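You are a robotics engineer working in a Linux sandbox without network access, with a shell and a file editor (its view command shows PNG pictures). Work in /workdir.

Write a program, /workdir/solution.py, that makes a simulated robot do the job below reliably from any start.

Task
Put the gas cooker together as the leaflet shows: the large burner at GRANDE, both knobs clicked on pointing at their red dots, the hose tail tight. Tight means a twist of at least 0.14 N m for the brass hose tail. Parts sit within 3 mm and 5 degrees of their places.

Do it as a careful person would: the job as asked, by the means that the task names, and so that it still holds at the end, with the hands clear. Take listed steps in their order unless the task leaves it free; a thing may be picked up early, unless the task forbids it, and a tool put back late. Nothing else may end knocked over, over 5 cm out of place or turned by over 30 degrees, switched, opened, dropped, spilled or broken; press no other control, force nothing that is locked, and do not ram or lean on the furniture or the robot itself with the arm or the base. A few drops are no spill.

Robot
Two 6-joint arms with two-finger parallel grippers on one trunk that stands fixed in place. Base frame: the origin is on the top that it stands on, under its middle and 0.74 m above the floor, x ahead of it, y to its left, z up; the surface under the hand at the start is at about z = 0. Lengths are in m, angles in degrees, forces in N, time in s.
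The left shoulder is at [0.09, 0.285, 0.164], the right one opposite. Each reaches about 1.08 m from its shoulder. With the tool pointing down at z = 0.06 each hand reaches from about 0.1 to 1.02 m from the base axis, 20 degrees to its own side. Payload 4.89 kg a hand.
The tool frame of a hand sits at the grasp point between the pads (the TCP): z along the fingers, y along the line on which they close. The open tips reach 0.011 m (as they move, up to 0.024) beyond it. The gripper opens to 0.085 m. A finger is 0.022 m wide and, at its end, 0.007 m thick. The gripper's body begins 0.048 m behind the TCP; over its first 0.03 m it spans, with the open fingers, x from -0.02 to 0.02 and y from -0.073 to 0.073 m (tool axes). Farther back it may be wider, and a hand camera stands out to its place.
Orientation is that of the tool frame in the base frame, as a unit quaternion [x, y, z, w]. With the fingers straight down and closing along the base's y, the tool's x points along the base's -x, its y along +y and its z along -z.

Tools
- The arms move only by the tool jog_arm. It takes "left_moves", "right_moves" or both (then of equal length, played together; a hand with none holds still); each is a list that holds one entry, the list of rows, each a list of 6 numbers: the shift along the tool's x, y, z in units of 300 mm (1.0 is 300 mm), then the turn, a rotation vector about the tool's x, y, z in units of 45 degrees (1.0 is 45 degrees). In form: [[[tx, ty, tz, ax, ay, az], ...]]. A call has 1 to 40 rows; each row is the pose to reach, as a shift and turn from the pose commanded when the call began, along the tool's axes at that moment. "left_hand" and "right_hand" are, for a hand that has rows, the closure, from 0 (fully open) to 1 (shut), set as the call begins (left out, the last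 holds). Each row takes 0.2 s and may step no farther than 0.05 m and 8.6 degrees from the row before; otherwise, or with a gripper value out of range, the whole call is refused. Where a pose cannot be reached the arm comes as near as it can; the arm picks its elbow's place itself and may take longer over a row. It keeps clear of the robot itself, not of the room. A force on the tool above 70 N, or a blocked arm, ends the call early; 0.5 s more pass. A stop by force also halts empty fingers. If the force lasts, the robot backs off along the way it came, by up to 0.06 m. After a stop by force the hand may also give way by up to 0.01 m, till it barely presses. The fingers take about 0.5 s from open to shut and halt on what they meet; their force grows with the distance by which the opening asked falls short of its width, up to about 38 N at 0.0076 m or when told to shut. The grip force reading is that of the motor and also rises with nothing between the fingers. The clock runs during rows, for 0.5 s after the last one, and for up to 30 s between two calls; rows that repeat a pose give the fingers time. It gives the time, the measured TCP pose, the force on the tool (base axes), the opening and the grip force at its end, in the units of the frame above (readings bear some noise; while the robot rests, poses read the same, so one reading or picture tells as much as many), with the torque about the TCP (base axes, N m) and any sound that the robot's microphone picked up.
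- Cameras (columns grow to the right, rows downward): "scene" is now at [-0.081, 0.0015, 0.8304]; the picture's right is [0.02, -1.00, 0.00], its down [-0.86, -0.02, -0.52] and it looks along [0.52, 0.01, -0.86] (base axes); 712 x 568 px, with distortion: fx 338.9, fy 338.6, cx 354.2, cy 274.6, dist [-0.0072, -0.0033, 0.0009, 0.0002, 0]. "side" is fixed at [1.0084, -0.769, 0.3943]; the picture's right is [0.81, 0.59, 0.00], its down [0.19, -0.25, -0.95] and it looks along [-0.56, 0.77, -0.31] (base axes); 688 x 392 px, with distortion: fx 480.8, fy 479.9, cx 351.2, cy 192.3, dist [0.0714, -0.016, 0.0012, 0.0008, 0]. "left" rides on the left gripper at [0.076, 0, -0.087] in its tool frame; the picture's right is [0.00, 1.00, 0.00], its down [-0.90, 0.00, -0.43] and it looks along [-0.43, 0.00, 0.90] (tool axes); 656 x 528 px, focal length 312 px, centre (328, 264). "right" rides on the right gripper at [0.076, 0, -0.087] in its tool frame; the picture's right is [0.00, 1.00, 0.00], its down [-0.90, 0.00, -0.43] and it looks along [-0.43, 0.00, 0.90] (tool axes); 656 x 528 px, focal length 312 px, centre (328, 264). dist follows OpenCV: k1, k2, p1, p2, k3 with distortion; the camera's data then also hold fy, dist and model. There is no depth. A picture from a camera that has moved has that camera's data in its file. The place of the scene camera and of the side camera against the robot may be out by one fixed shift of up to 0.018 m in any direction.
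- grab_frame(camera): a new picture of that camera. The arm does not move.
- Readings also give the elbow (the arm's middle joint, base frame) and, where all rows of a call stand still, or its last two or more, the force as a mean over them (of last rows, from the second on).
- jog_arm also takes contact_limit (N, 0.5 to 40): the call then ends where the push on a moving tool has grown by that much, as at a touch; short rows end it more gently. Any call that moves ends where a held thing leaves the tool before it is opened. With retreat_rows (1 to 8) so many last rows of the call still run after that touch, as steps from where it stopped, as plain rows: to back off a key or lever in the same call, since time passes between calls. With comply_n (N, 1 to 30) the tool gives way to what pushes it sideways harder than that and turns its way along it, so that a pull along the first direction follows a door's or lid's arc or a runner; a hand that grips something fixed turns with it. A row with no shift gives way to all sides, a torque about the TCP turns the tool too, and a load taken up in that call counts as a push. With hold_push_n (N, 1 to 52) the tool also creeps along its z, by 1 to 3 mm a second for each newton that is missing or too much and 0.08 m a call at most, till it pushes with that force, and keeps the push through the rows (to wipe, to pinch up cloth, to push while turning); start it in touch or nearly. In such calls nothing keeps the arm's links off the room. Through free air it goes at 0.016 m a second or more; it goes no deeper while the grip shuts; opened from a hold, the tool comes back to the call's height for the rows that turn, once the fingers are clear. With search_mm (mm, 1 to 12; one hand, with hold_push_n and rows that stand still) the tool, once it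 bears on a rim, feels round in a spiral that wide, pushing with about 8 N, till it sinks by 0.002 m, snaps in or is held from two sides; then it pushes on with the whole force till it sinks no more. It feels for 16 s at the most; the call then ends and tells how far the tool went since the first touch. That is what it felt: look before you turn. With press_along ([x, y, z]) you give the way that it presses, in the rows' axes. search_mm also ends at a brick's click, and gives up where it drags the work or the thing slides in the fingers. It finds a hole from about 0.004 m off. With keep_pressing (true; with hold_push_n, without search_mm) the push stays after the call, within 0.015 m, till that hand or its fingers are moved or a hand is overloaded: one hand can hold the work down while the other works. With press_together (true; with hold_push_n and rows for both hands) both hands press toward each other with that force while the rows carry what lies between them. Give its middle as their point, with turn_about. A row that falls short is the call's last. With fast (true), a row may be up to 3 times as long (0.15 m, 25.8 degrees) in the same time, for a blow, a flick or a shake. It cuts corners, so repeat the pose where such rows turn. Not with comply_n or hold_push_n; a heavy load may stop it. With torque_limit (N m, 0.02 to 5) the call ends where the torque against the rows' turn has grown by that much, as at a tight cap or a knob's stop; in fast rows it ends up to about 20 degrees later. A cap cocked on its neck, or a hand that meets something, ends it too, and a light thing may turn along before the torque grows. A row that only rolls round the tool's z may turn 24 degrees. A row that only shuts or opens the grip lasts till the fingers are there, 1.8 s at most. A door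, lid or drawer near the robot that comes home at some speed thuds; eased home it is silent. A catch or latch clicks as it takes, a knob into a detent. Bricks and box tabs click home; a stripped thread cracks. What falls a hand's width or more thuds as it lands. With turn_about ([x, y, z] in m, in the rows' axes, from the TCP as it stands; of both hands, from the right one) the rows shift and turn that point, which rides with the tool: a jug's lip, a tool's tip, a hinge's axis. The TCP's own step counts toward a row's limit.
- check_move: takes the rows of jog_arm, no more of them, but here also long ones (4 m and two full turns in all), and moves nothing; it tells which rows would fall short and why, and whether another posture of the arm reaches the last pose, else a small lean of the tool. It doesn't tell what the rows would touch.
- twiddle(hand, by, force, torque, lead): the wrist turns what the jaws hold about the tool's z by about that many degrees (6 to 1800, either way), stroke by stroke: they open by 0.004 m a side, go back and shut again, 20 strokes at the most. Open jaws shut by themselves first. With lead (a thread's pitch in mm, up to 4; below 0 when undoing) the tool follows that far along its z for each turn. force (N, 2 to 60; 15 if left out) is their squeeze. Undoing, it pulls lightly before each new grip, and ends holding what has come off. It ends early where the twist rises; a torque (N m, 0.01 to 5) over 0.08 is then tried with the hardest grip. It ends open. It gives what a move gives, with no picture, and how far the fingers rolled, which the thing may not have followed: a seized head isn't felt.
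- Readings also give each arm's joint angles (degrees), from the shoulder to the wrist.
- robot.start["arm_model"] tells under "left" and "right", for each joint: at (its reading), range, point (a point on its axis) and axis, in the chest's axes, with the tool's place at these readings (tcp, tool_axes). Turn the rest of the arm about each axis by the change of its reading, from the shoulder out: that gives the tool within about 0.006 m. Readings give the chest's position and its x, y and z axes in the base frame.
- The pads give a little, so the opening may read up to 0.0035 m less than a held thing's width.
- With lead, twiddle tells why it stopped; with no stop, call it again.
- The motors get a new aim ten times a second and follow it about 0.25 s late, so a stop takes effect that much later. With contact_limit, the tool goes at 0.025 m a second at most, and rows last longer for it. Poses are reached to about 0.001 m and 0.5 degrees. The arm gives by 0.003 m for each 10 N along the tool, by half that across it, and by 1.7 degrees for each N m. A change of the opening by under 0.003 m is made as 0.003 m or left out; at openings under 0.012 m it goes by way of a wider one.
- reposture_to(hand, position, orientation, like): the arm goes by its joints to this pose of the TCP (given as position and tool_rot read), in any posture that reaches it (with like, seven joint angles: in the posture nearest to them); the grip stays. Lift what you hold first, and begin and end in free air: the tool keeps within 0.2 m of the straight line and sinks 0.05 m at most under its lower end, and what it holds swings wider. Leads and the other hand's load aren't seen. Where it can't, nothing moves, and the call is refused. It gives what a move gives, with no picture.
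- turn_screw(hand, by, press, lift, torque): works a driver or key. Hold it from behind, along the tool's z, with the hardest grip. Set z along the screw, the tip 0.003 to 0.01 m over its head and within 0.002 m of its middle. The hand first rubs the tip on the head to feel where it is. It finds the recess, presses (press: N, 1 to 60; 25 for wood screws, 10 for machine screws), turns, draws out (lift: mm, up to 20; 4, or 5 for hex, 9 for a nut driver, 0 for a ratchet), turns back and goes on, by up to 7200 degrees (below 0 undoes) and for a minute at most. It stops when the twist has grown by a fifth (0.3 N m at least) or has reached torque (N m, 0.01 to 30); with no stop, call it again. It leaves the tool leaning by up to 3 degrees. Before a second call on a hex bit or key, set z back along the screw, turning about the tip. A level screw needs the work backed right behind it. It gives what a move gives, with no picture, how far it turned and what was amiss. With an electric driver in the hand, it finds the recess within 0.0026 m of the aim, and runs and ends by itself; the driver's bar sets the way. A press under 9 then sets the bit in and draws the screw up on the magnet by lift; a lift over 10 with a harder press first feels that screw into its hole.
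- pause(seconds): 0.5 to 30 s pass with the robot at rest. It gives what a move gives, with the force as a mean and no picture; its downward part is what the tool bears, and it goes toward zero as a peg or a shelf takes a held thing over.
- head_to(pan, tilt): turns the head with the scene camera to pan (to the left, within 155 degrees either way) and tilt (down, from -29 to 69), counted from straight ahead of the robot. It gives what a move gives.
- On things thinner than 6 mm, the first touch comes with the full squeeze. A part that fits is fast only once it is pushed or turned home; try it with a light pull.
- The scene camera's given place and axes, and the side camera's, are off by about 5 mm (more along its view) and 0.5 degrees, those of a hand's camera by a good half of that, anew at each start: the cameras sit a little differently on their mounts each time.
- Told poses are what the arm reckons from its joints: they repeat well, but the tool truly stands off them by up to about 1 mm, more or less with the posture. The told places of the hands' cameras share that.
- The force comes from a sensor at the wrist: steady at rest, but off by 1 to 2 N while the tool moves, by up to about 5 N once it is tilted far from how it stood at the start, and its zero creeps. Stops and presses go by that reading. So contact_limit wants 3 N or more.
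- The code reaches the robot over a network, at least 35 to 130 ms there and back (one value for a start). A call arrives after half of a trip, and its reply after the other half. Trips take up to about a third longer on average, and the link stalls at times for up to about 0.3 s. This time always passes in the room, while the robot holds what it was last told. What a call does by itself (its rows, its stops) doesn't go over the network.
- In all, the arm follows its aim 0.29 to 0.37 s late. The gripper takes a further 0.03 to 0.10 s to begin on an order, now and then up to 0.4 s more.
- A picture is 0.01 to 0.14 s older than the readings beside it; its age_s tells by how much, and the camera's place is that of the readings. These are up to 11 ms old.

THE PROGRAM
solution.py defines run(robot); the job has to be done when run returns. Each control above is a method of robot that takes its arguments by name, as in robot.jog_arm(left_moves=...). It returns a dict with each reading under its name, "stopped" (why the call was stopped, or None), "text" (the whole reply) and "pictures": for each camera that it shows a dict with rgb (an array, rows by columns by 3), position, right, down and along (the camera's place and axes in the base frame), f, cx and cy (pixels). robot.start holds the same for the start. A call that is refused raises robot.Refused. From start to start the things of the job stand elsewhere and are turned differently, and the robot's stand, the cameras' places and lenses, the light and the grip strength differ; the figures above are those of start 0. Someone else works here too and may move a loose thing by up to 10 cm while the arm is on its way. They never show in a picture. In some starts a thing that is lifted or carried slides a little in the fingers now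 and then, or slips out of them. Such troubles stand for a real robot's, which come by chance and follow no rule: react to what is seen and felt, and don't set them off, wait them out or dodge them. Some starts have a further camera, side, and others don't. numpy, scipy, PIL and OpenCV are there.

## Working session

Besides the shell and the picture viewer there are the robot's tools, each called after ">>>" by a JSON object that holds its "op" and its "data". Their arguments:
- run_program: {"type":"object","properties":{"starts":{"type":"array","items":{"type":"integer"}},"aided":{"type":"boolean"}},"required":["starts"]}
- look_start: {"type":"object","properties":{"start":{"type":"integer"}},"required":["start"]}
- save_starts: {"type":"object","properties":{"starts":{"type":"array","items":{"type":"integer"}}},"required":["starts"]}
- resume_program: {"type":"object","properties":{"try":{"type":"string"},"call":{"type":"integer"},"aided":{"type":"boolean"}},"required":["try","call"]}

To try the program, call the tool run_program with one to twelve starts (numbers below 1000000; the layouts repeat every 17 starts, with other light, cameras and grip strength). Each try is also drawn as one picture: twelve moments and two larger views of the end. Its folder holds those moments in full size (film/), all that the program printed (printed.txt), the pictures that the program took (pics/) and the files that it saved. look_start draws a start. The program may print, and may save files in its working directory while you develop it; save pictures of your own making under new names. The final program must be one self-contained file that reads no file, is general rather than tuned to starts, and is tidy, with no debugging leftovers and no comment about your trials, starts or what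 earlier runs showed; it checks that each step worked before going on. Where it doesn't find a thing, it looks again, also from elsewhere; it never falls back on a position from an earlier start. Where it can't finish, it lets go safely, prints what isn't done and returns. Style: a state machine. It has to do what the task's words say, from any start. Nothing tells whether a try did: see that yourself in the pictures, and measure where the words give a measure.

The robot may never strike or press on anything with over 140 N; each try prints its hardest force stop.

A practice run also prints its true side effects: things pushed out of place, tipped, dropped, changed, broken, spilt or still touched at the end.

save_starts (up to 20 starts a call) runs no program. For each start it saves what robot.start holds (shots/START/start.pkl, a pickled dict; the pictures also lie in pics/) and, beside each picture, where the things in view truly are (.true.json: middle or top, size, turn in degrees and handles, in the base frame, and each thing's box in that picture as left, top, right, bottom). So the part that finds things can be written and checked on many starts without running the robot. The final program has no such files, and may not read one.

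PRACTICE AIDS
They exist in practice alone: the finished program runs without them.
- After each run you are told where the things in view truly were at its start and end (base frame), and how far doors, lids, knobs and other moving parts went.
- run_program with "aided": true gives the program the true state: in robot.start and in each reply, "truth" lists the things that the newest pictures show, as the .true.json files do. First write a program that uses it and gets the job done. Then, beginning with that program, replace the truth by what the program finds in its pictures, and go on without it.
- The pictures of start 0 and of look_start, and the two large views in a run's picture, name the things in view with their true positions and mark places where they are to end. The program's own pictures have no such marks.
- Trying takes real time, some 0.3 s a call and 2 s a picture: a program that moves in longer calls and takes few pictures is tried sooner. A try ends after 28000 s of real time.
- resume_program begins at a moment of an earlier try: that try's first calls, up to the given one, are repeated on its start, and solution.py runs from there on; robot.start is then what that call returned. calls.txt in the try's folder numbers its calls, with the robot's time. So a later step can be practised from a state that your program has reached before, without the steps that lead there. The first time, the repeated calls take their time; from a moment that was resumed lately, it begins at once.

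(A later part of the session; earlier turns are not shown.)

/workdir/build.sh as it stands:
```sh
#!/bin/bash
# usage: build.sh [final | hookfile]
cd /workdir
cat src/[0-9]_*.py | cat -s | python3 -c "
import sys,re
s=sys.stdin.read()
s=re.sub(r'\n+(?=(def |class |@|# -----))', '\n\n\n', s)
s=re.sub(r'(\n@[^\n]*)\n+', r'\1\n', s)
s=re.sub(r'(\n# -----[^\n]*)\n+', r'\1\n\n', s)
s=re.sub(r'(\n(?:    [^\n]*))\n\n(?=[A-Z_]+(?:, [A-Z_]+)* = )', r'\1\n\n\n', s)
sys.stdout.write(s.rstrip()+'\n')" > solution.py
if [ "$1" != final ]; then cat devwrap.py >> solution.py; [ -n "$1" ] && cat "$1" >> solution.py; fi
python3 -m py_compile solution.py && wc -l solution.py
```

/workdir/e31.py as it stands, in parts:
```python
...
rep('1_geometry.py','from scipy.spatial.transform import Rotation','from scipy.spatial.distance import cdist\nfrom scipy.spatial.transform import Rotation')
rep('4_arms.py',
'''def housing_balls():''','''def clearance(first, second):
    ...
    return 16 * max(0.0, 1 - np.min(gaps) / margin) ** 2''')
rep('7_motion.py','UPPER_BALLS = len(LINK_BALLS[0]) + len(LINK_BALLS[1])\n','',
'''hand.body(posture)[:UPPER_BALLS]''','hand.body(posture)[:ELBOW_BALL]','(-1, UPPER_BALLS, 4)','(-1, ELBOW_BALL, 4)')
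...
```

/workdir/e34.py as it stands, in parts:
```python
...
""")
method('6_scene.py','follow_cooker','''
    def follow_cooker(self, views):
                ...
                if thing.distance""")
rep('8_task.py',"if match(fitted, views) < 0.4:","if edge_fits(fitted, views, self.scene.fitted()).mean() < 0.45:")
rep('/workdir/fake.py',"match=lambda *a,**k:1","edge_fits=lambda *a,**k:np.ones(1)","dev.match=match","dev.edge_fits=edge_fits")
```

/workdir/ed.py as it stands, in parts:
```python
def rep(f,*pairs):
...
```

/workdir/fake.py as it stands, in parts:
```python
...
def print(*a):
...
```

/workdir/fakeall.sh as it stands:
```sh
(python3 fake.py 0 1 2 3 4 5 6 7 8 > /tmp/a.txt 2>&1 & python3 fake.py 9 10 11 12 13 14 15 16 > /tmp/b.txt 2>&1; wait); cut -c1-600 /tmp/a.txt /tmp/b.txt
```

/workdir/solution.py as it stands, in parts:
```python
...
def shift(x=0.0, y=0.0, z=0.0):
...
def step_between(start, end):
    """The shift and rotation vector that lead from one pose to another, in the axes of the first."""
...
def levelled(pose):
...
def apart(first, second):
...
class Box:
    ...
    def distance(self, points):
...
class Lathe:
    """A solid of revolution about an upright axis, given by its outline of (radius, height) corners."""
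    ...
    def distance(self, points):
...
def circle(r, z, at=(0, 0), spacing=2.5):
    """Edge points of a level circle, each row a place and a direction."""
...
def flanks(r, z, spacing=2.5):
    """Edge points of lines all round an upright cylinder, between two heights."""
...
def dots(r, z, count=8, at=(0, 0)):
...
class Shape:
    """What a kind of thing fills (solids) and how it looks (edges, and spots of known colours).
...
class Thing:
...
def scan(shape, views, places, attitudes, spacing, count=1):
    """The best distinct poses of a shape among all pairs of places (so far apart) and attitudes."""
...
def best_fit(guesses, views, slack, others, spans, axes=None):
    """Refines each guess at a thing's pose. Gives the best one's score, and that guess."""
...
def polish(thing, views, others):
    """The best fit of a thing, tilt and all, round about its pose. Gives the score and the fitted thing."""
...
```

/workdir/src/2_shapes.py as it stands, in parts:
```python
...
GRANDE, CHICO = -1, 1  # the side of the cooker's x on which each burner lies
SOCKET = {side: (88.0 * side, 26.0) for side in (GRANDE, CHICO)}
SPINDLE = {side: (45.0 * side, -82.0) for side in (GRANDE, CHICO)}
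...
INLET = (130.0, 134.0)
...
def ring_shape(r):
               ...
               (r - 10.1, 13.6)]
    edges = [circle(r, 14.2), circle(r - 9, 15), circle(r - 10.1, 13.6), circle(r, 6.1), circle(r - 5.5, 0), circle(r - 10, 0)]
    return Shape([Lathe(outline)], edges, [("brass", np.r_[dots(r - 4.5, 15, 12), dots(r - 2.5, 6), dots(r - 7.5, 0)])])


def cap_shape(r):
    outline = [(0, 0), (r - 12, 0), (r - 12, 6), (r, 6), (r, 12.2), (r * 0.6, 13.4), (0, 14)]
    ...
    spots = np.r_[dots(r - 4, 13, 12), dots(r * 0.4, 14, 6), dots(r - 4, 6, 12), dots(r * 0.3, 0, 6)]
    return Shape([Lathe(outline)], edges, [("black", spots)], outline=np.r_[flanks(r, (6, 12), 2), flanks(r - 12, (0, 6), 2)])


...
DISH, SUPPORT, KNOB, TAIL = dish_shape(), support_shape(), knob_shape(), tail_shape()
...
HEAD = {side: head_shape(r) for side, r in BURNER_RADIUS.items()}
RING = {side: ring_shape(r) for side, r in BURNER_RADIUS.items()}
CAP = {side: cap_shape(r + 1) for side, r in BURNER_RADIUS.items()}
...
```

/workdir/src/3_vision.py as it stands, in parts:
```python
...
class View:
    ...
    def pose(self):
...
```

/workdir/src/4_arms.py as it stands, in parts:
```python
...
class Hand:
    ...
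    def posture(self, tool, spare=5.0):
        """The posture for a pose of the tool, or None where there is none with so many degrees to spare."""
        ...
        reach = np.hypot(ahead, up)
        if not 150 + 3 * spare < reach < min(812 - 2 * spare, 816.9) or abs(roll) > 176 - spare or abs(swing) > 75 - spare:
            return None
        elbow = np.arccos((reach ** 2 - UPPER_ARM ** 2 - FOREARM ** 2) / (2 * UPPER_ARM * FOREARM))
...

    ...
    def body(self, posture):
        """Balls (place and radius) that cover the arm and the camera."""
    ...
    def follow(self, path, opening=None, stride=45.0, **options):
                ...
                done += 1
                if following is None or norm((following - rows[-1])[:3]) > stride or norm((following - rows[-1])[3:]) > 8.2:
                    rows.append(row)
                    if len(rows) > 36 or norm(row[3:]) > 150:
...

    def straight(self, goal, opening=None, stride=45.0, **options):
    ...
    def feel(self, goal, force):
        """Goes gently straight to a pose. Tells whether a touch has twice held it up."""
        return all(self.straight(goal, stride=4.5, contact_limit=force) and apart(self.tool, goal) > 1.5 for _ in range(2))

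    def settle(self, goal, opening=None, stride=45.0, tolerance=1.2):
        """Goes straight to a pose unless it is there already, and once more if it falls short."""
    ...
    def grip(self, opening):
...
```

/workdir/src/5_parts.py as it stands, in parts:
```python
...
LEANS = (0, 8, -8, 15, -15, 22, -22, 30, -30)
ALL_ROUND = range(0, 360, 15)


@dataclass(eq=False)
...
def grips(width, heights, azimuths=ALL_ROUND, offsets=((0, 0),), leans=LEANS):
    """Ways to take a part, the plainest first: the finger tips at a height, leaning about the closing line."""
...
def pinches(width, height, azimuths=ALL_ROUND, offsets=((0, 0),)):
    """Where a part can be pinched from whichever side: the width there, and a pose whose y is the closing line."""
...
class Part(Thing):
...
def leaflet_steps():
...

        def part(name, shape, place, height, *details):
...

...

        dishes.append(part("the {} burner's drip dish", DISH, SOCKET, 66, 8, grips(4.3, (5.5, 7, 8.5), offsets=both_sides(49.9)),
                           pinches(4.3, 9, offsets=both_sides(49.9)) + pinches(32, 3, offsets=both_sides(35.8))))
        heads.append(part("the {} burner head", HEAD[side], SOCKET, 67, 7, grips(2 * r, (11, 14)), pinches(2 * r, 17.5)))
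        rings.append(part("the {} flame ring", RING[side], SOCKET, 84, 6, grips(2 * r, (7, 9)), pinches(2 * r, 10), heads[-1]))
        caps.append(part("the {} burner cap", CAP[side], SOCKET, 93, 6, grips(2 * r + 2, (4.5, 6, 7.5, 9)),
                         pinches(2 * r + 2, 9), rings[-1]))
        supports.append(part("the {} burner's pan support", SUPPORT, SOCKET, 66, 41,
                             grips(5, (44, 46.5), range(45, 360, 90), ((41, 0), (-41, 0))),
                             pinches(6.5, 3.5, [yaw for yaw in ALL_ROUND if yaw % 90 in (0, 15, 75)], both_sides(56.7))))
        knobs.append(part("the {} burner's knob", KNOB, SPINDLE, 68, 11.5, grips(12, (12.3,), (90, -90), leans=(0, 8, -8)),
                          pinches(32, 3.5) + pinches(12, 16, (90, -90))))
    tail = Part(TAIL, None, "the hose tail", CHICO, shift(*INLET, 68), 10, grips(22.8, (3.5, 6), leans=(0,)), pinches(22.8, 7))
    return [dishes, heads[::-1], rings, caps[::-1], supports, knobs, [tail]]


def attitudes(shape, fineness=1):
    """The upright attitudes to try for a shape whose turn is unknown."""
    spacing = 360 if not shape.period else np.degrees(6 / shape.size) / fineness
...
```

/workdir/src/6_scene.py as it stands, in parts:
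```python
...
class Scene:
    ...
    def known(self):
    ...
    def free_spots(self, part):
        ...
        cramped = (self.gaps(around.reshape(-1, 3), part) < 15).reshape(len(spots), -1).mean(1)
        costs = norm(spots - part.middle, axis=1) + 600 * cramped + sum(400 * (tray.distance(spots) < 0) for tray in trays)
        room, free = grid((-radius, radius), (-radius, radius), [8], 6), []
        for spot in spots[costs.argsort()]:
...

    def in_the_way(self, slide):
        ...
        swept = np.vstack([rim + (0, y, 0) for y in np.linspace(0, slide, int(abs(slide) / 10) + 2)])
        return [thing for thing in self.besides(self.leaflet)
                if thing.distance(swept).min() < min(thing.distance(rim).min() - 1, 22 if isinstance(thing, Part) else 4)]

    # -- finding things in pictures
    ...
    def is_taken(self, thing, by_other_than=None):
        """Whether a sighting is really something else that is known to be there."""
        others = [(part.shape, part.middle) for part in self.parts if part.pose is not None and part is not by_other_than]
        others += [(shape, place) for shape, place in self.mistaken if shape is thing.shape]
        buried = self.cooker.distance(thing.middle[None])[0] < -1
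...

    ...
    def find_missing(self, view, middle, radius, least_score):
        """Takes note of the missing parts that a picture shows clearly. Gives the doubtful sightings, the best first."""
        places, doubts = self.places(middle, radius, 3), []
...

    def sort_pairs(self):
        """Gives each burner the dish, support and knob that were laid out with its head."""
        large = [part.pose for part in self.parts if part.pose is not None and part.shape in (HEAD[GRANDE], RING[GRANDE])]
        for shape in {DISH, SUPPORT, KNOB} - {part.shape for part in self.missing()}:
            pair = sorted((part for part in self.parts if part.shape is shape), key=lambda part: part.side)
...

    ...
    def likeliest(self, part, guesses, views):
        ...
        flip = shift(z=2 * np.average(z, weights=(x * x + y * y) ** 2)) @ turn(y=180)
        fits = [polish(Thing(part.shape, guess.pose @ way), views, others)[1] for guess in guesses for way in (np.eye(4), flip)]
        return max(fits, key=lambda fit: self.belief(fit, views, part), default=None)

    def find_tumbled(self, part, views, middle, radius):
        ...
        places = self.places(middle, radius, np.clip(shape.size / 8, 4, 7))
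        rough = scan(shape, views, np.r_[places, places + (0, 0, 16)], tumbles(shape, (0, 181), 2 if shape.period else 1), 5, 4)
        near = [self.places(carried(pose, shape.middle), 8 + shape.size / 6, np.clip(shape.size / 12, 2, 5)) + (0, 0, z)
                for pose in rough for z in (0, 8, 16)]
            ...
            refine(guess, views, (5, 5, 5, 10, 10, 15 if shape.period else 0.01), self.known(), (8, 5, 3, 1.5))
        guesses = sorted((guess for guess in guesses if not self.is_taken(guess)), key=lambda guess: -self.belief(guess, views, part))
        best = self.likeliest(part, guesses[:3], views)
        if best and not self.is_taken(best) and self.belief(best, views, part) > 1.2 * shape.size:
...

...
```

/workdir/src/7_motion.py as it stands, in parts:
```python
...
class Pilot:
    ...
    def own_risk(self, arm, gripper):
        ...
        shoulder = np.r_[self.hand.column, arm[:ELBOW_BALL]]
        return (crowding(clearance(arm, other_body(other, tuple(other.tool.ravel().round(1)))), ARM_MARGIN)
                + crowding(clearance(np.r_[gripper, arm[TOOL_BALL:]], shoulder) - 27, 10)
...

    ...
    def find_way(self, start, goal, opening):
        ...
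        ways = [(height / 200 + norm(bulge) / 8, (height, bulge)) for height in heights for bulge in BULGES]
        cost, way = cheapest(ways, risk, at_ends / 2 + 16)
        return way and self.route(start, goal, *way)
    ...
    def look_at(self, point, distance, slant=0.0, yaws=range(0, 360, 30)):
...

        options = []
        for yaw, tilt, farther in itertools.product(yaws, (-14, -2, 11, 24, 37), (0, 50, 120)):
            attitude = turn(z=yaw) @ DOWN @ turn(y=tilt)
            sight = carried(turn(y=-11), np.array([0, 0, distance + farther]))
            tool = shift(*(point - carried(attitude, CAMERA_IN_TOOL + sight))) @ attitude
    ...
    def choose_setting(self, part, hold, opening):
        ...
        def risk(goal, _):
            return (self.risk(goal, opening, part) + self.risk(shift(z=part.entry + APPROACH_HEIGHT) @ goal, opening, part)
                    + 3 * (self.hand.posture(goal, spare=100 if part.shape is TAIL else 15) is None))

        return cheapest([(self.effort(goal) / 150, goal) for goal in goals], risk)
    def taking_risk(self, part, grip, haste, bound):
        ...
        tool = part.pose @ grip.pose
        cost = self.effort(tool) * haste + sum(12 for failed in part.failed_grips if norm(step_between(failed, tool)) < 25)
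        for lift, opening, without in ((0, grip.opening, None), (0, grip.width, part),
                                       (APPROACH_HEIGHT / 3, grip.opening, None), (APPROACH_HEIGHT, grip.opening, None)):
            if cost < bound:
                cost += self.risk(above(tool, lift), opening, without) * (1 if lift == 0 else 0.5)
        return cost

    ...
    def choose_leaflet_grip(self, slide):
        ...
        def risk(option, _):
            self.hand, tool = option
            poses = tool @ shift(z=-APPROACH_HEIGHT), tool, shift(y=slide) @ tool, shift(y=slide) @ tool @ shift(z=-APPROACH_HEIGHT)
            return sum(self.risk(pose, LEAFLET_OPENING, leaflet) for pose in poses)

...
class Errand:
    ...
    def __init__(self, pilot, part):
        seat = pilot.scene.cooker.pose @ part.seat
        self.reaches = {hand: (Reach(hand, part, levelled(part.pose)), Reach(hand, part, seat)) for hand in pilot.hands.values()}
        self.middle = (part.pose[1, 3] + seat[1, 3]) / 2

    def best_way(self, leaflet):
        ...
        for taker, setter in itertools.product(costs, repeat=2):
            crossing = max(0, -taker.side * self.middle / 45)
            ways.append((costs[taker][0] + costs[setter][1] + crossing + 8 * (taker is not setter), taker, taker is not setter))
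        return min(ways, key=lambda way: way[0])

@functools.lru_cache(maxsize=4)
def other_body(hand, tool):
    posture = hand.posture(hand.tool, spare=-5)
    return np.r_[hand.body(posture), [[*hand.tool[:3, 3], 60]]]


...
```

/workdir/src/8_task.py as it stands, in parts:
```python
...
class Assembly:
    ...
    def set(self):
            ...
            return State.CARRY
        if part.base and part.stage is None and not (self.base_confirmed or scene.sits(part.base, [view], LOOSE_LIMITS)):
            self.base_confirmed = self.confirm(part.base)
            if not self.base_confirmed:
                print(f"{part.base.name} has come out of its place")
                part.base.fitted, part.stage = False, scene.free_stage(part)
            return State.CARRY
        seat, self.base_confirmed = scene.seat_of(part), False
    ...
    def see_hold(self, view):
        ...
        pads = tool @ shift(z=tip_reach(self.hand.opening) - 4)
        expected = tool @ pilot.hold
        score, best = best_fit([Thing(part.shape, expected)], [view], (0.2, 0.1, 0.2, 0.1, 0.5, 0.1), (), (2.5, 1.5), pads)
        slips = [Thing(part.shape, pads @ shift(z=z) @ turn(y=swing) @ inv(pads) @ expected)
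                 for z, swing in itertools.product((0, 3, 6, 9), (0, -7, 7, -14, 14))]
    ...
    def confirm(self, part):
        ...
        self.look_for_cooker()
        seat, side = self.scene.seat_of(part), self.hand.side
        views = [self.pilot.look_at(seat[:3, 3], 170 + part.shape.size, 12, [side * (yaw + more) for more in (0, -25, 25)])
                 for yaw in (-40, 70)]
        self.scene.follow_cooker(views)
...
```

```bash
cd /workdir; cat > e35.py <<'E'
from ed import *
rep('2_shapes.py',
'''    edges = [circle(r, 14.2), circle(r - 9, 15), circle(r - 10.1, 13.6), circle(r, 6.1), circle(r - 5.5, 0), circle(r - 10, 0)]
    return Shape([Lathe(outline)], edges, [("brass", np.r_[dots(r - 4.5, 15, 12), dots(r - 2.5, 6), dots(r - 7.5, 0)])])
''','''    edges = [circle(r, 14.2), circle(r - 9, 15), circle(r - 10.1, 13.6), circle(r, 6.1), circle(r - 5.5, 0),
             circle(r - 10, 0)]
    spots = np.r_[dots(r - 4.5, 15, 12), dots(r - 2.5, 6), dots(r - 7.5, 0)]
    return Shape([Lathe(outline)], edges, [("brass", spots)])
''',
'''    return Shape([Lathe(outline)], edges, [("black", spots)], outline=np.r_[flanks(r, (6, 12), 2), flanks(r - 12, (0, 6), 2)])
''','''    sides = np.r_[flanks(r, (6, 12), 2), flanks(r - 12, (0, 6), 2)]
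    return Shape([Lathe(outline)], edges, [("black", spots)], outline=sides)
''')
rep('4_arms.py',
'''        if not 150 + 3 * spare < reach < min(812 - 2 * spare, 816.9) or abs(roll) > 176 - spare or abs(swing) > 75 - spare:
''','''        within_reach = 150 + 3 * spare < reach < min(812 - 2 * spare, 816.9)
        if not within_reach or abs(roll) > 176 - spare or abs(swing) > 75 - spare:
''',
'''                if following is None or norm((following - rows[-1])[:3]) > stride or norm((following - rows[-1])[3:]) > 8.2:
''','''                if following is None or (norm((following - rows[-1]).reshape(2, 3), axis=1) > (stride, 8.2)).any():
''',
'''        return all(self.straight(goal, stride=4.5, contact_limit=force) and apart(self.tool, goal) > 1.5 for _ in range(2))
''','''        return all(self.straight(goal, stride=4.5, contact_limit=force) and apart(self.tool, goal) > 1.5
                   for _ in range(2))
''')
s=open('src/5_parts.py').read()
a=s.index('        dishes.append(');b=s.index('    return [dishes')
s=s[:a]+'''        dishes.append(part("the {} burner's drip dish", DISH, SOCKET, 66, 8,
                           grips(4.3, (5.5, 7, 8.5), offsets=both_sides(49.9)),
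                           pinches(4.3, 9, offsets=both_sides(49.9)) + pinches(32, 3, offsets=both_sides(35.8))))
        heads.append(part("the {} burner head", HEAD[side], SOCKET, 67, 7,
                          grips(2 * r, (11, 14)), pinches(2 * r, 17.5)))
        rings.append(part("the {} flame ring", RING[side], SOCKET, 84, 6,
                          grips(2 * r, (7, 9)), pinches(2 * r, 10), heads[-1]))
        caps.append(part("the {} burner cap", CAP[side], SOCKET, 93, 6,
                         grips(2 * r + 2, (4.5, 6, 7.5, 9)), pinches(2 * r + 2, 9), rings[-1]))
        supports.append(part("the {} burner's pan support", SUPPORT, SOCKET, 66, 41,
                             grips(5, (44, 46.5), range(45, 360, 90), ((41, 0), (-41, 0))),
                             pinches(6.5, 3.5, [yaw for yaw in ALL_ROUND if yaw % 90 in (0, 15, 75)], both_sides(56.7))))
        knobs.append(part("the {} burner's knob", KNOB, SPINDLE, 68, 11.5,
                          grips(12, (12.3,), (90, -90), leans=(0, 8, -8)), pinches(32, 3.5) + pinches(12, 16, (90, -90))))
    tail = Part(TAIL, None, "the hose tail", CHICO, shift(*INLET, 68), 10,
                grips(22.8, (3.5, 6), leans=(0,)), pinches(22.8, 7))
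'''.replace("pinches(6.5, 3.5, [yaw for yaw in ALL_ROUND if yaw % 90 in (0, 15, 75)], both","pinches(6.5, 3.5, BETWEEN_ARMS, both").replace("leans=(0, 8, -8)), pinches(32","leans=(0, 8, -8)),\n                          pinches(32")+s[b:]
s=s.replace("ALL_ROUND = range(0, 360, 15)\n","ALL_ROUND = range(0, 360, 15)\nBETWEEN_ARMS = [yaw for yaw in ALL_ROUND if yaw % 90 in (0, 15, 75)]  # of a pan support\n")
open('src/5_parts.py','w').write(s)
rep('6_scene.py',
'''        costs = norm(spots - part.middle, axis=1) + 600 * cramped + sum(400 * (tray.distance(spots) < 0) for tray in trays)
''','''        in_tray = sum(tray.distance(spots) < 0 for tray in trays)
        costs = norm(spots - part.middle, axis=1) + 600 * cramped + 400 * in_tray
''',
'''        return [thing for thing in self.besides(self.leaflet)
                if thing.distance(swept).min() < min(thing.distance(rim).min() - 1, 22 if isinstance(thing, Part) else 4)]
''','''        margins = {thing: min(thing.distance(rim).min() - 1, 22 if isinstance(thing, Part) else 4)
                   for thing in self.besides(self.leaflet)}
        return [thing for thing, margin in margins.items() if thing.distance(swept).min() < margin]
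''',
'''        others = [(part.shape, part.middle) for part in self.parts if part.pose is not None and part is not by_other_than]
''','''        others = [(part.shape, part.middle) for part in self.besides(by_other_than) if isinstance(part, Part)]
''',
'''"""Takes note of the missing parts that a picture shows clearly. Gives the doubtful sightings, the best first."""''',
'''"""Notes the missing parts that a picture shows clearly. Gives the doubtful sightings, the best first."""''',
'''        large = [part.pose for part in self.parts if part.pose is not None and part.shape in (HEAD[GRANDE], RING[GRANDE])]
''','''        large = [thing.pose for thing in self.known() if thing.shape in (HEAD[GRANDE], RING[GRANDE])]
''',
'''        fits = [polish(Thing(part.shape, guess.pose @ way), views, others)[1] for guess in guesses for way in (np.eye(4), flip)]
''','''        fits = [polish(Thing(part.shape, guess.pose @ way), views, others)[1]
                for guess in guesses for way in (np.eye(4), flip)]
''',
'''        rough = scan(shape, views, np.r_[places, places + (0, 0, 16)], tumbles(shape, (0, 181), 2 if shape.period else 1), 5, 4)
''','''        any_way = tumbles(shape, (0, 181), 2 if shape.period else 1)
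        rough = scan(shape, views, np.r_[places, places + (0, 0, 16)], any_way, 5, 4)
''',
'''        guesses = sorted((guess for guess in guesses if not self.is_taken(guess)), key=lambda guess: -self.belief(guess, views, part))
''','''        guesses = [guess for guess in guesses if not self.is_taken(guess)]
        guesses.sort(key=lambda guess: -self.belief(guess, views, part))
''')
rep('7_motion.py',
'''            return (self.risk(goal, opening, part) + self.risk(shift(z=part.entry + APPROACH_HEIGHT) @ goal, opening, part)
                    + 3 * (self.hand.posture(goal, spare=100 if part.shape is TAIL else 15) is None))
''','''            over = shift(z=part.entry + APPROACH_HEIGHT) @ goal
            cramped = self.hand.posture(goal, spare=100 if part.shape is TAIL else 15) is None
            return self.risk(goal, opening, part) + self.risk(over, opening, part) + 3 * cramped
''',
'''        cost = self.effort(tool) * haste + sum(12 for failed in part.failed_grips if norm(step_between(failed, tool)) < 25)
        for lift, opening, without in ((0, grip.opening, None), (0, grip.width, part),
                                       (APPROACH_HEIGHT / 3, grip.opening, None), (APPROACH_HEIGHT, grip.opening, None)):
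            if cost < bound:
                cost += self.risk(above(tool, lift), opening, without) * (1 if lift == 0 else 0.5)
''','''        failures = sum(norm(step_between(failed, tool)) < 25 for failed in part.failed_grips)
        cost = self.effort(tool) * haste + 12 * failures
        for share, opening, without in ((0, grip.opening, None), (0, grip.width, part),
                                        (1 / 3, grip.opening, None), (1, grip.opening, None)):
            if cost < bound:
                cost += self.risk(above(tool, share * APPROACH_HEIGHT), opening, without) * (0.5 if share else 1)
''',
'''            poses = tool @ shift(z=-APPROACH_HEIGHT), tool, shift(y=slide) @ tool, shift(y=slide) @ tool @ shift(z=-APPROACH_HEIGHT)
''','''            poses = [shift(y=y) @ tool @ shift(z=z) for y in (0, slide) for z in (0, -APPROACH_HEIGHT)]
''',
'''        options = []
        for hand, along, slant, half_turn in itertools.product(self.hands.values(), range(0, 191, 10), (0, 15, -15, 30), (0, 180)):
''','''        options = []
        for hand, along, slant, half_turn in itertools.product(
                self.hands.values(), range(0, 191, 10), (0, 15, -15, 30), (0, 180)):
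''',
'''        self.reaches = {hand: (Reach(hand, part, levelled(part.pose)), Reach(hand, part, seat)) for hand in pilot.hands.values()}
''','''        self.reaches = {hand: (Reach(hand, part, levelled(part.pose)), Reach(hand, part, seat))
                        for hand in pilot.hands.values()}
''',
'''            crossing = max(0, -taker.side * self.middle / 45)
            ways.append((costs[taker][0] + costs[setter][1] + crossing + 8 * (taker is not setter), taker, taker is not setter))
''','''            crossing, passes_on = max(0, -taker.side * self.middle / 45), taker is not setter
            ways.append((costs[taker][0] + costs[setter][1] + crossing + 8 * passes_on, taker, passes_on))
''')
rep('8_task.py',
'''        if part.base and part.stage is None and not (self.base_confirmed or scene.sits(part.base, [view], LOOSE_LIMITS)):
            self.base_confirmed = self.confirm(part.base)
            if not self.base_confirmed:
                print(f"{part.base.name} has come out of its place")
                part.base.fitted, part.stage = False, scene.free_stage(part)
''','''        base = part.base if part.stage is None and not self.base_confirmed else None
        if base and not scene.sits(base, [view], LOOSE_LIMITS):
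            self.base_confirmed = self.confirm(base)
            if not self.base_confirmed:
                print(f"{base.name} has come out of its place")
                base.fitted, part.stage = False, scene.free_stage(part)
''',
'''        expected = tool @ pilot.hold
        score, best = best_fit([Thing(part.shape, expected)], [view], (0.2, 0.1, 0.2, 0.1, 0.5, 0.1), (), (2.5, 1.5), pads)
''','''        expected, firm = tool @ pilot.hold, (0.2, 0.1, 0.2, 0.1, 0.5, 0.1)
        score, best = best_fit([Thing(part.shape, expected)], [view], firm, (), (2.5, 1.5), pads)
''',
'''        seat, side = self.scene.seat_of(part), self.hand.side
        views = [self.pilot.look_at(seat[:3, 3], 170 + part.shape.size, 12, [side * (yaw + more) for more in (0, -25, 25)])
''','''        place, side = self.scene.seat_of(part)[:3, 3], self.hand.side
        views = [self.pilot.look_at(place, 170 + part.shape.size, 12, [side * (yaw + more) for more in (0, -25, 25)])
''')
E
python3 e35.py && ./build.sh final;  awk 'length>120 {print FNR": "$0}' solution.py; cat > lint.py <<'E'
import ast,collections,builtins,symtable
src=open('solution.py').read(); t=ast.parse(src)
loads=collections.Counter(n.id for n in ast.walk(t) if isinstance(n,ast.Name) and isinstance(n.ctx,ast.Load))
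loads.update(n.attr for n in ast.walk(t) if isinstance(n,ast.Attribute) and isinstance(n.ctx,ast.Load))
states={x.targets[0].id.lower() for c in t.body if isinstance(c,ast.ClassDef) and c.name=='State' for x in c.body}
for n in ast.walk(t):
    if isinstance(n,(ast.FunctionDef,ast.ClassDef)) and not loads[n.name] and n.name not in states and not n.name.startswith('__'): print('unused def',n.name)
    if isinstance(n,ast.Attribute) and isinstance(n.ctx,ast.Store) and not loads[n.attr]: print('unused attr',n.attr)
    if isinstance(n,ast.Name) and isinstance(n.ctx,ast.Store) and not loads[n.id] and n.id!='_': print('unused name',n.id,n.lineno)
    if isinstance(n,ast.alias) and not loads[n.asname or n.name]: print('unused import',n.name)
    if isinstance(n,ast.FunctionDef):
        l={m.id for m in ast.walk(n) if isinstance(m,ast.Name) and isinstance(m.ctx,ast.Load)}
        for m in ast.walk(n):
            if isinstance(m,ast.Name) and isinstance(m.ctx,ast.Store) and m.id not in l and m.id!='_': print('unused local',n.name,m.id)
            if isinstance(m,ast.arg) and m.arg not in l and m.arg not in('self','_'): print('unused arg',n.name,m.arg)
top=symtable.symtable(src,'s','exec'); G={s.get_name() for s in top.get_symbols() if s.is_assigned() or s.is_imported()}|set(dir(builtins))
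def walk(tb):
    for s in tb.get_symbols():
        if s.is_global() and s.get_name() not in G: print('undefined',tb.get_name(),s.get_name())
    for c in tb.get_children(): walk(c)
walk(top)
E
python3 lint.py
```

```text
1963 solution.py
1358:         """The grip that keeps best clear of things, both where the part lies and where it goes; None if there is none."""
unused arg other_body tool
unused local find_way cost
```

```bash
cd /workdir; cat > e36.py <<'E'
from ed import *
rep('7_motion.py','''"""The grip that keeps best clear of things, both where the part lies and where it goes; None if there is none."""''','''"""The grip, if any, that keeps best clear of things both where the part lies and where it goes."""''',
"cost, way = cheapest(ways","_, way = cheapest(ways",
"other_body(other, tuple(other.tool.ravel().round(1)))","idle_body(other, tuple(other.tool.ravel()))",
'''def other_body(hand, tool):
    posture = hand.posture(hand.tool, spare=-5)
    return np.r_[hand.body(posture), [[*hand.tool[:3, 3], 60]]]
''','''def idle_body(hand, entries):
    """Balls that cover an arm with its gripper, from the entries of its tool's pose."""
    tool = np.reshape(entries, (4, 4))
    return np.r_[hand.body(hand.posture(tool, spare=-5)), [[*tool[:3, 3], 60]]]
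''')
E
python3 e36.py && ./build.sh final; python3 lint.py; ./build.sh; time ./fakeall.sh 2>&1 | cut -c1-260 || time bash fakeall.sh | cut -c1-260
```

```text
1964 solution.py
2032 solution.py
bash: line 71: ./fakeall.sh: Permission denied
real	0m0.002s
user	0m0.002s
sys	0m0.000s
```

```bash
cd /workdir; time bash fakeall.sh | cut -c1-260
```

```text
0 STAGEcap SLIDE30 sliddis:l3h0b1:-25 sliddis:l2h0b1:-12 SLIDE-30 slid:l3h0b1:-25 slid:l3h0b1:-25 | rows 1396 cpu 18
1 G4+1cap G5+0support | rows 1250 cpu 12
2 SLIDE-70 sliddis:l3h0b1:-25 SLIDE70 slid:l3h0b1:-25 slid:l2h0b0:-12 | rows 1362 cpu 16
3 SLIDE30 sliddis:l3h210b1:-12 sliddis:l2h0b1:-12 SLIDE-30 slid:l2h0b1:-12 slid:l3h0b1:-25 | rows 1505 cpu 20
4 STAGEcap SLIDE100 sliddis:l3h260b1:-12 G4+1cap SLIDE-100 slid:l3h0b1:-25 | rows 1521 cpu 21
5 SLIDE20 sliddis:l2h0b1:-12 sliddis:l3h0b1:-25 | rows 1289 cpu 15
6 G7+4cap SLIDE-10 slidkno:l2h0b1:-12 slidkno:l3h0b1:-25 | rows 1374 cpu 19
7 SLIDE40 sliddis:l3h320b1:-12 sliddis:l3h0b1:-25 SLIDE-40 slid:l3h0b1:-25 slid:l3h0b1:-25 | rows 1379 cpu 20
8 SLIDE30 sliddis:l3h210b1:-12 sliddis:l3h0b1:-12 G0+22cap SLIDE-30 slid:l3h0b1:-25 slid:l3h0b1:-25 | rows 1345 cpu 23
9  | rows 1236 cpu 10
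10 STAGEcap SLIDE70 sliddis:l3h0b1:-25 SLIDE-70 slid:l2h0b0:-12 slid:l3h0b1:-25 | rows 1447 cpu 20
11  | rows 1224 cpu 10
12 STAGEcap SLIDE50 sliddis:l3h0b1:-25 sliddis:l2h0b0:-12 G3+1cap SLIDE-50 slid:l3h0b0:-25 slid:l3h0b1:-25 | rows 1417 cpu 21
13 SLIDE20 sliddis:l2h0b1:-12 sliddis:l3h0b1:-25 | rows 1291 cpu 16
14 SLIDE70 sliddis:l3h320b1:-12 sliddis:l2h0b0:-12 SLIDE-40 slidtai:l3h260b1:-12 slidtai:l3h0b1:-25 SLIDE-30 slid:l3h0b1:-25 slid:l3h0b1:-25 | rows 1588 cpu 28
15 G7+0dish G2+3support | rows 1249 cpu 14
16 G4+1cap | rows 1278 cpu 12
real	2m46.053s
user	4m55.620s
sys	0m0.205s
```

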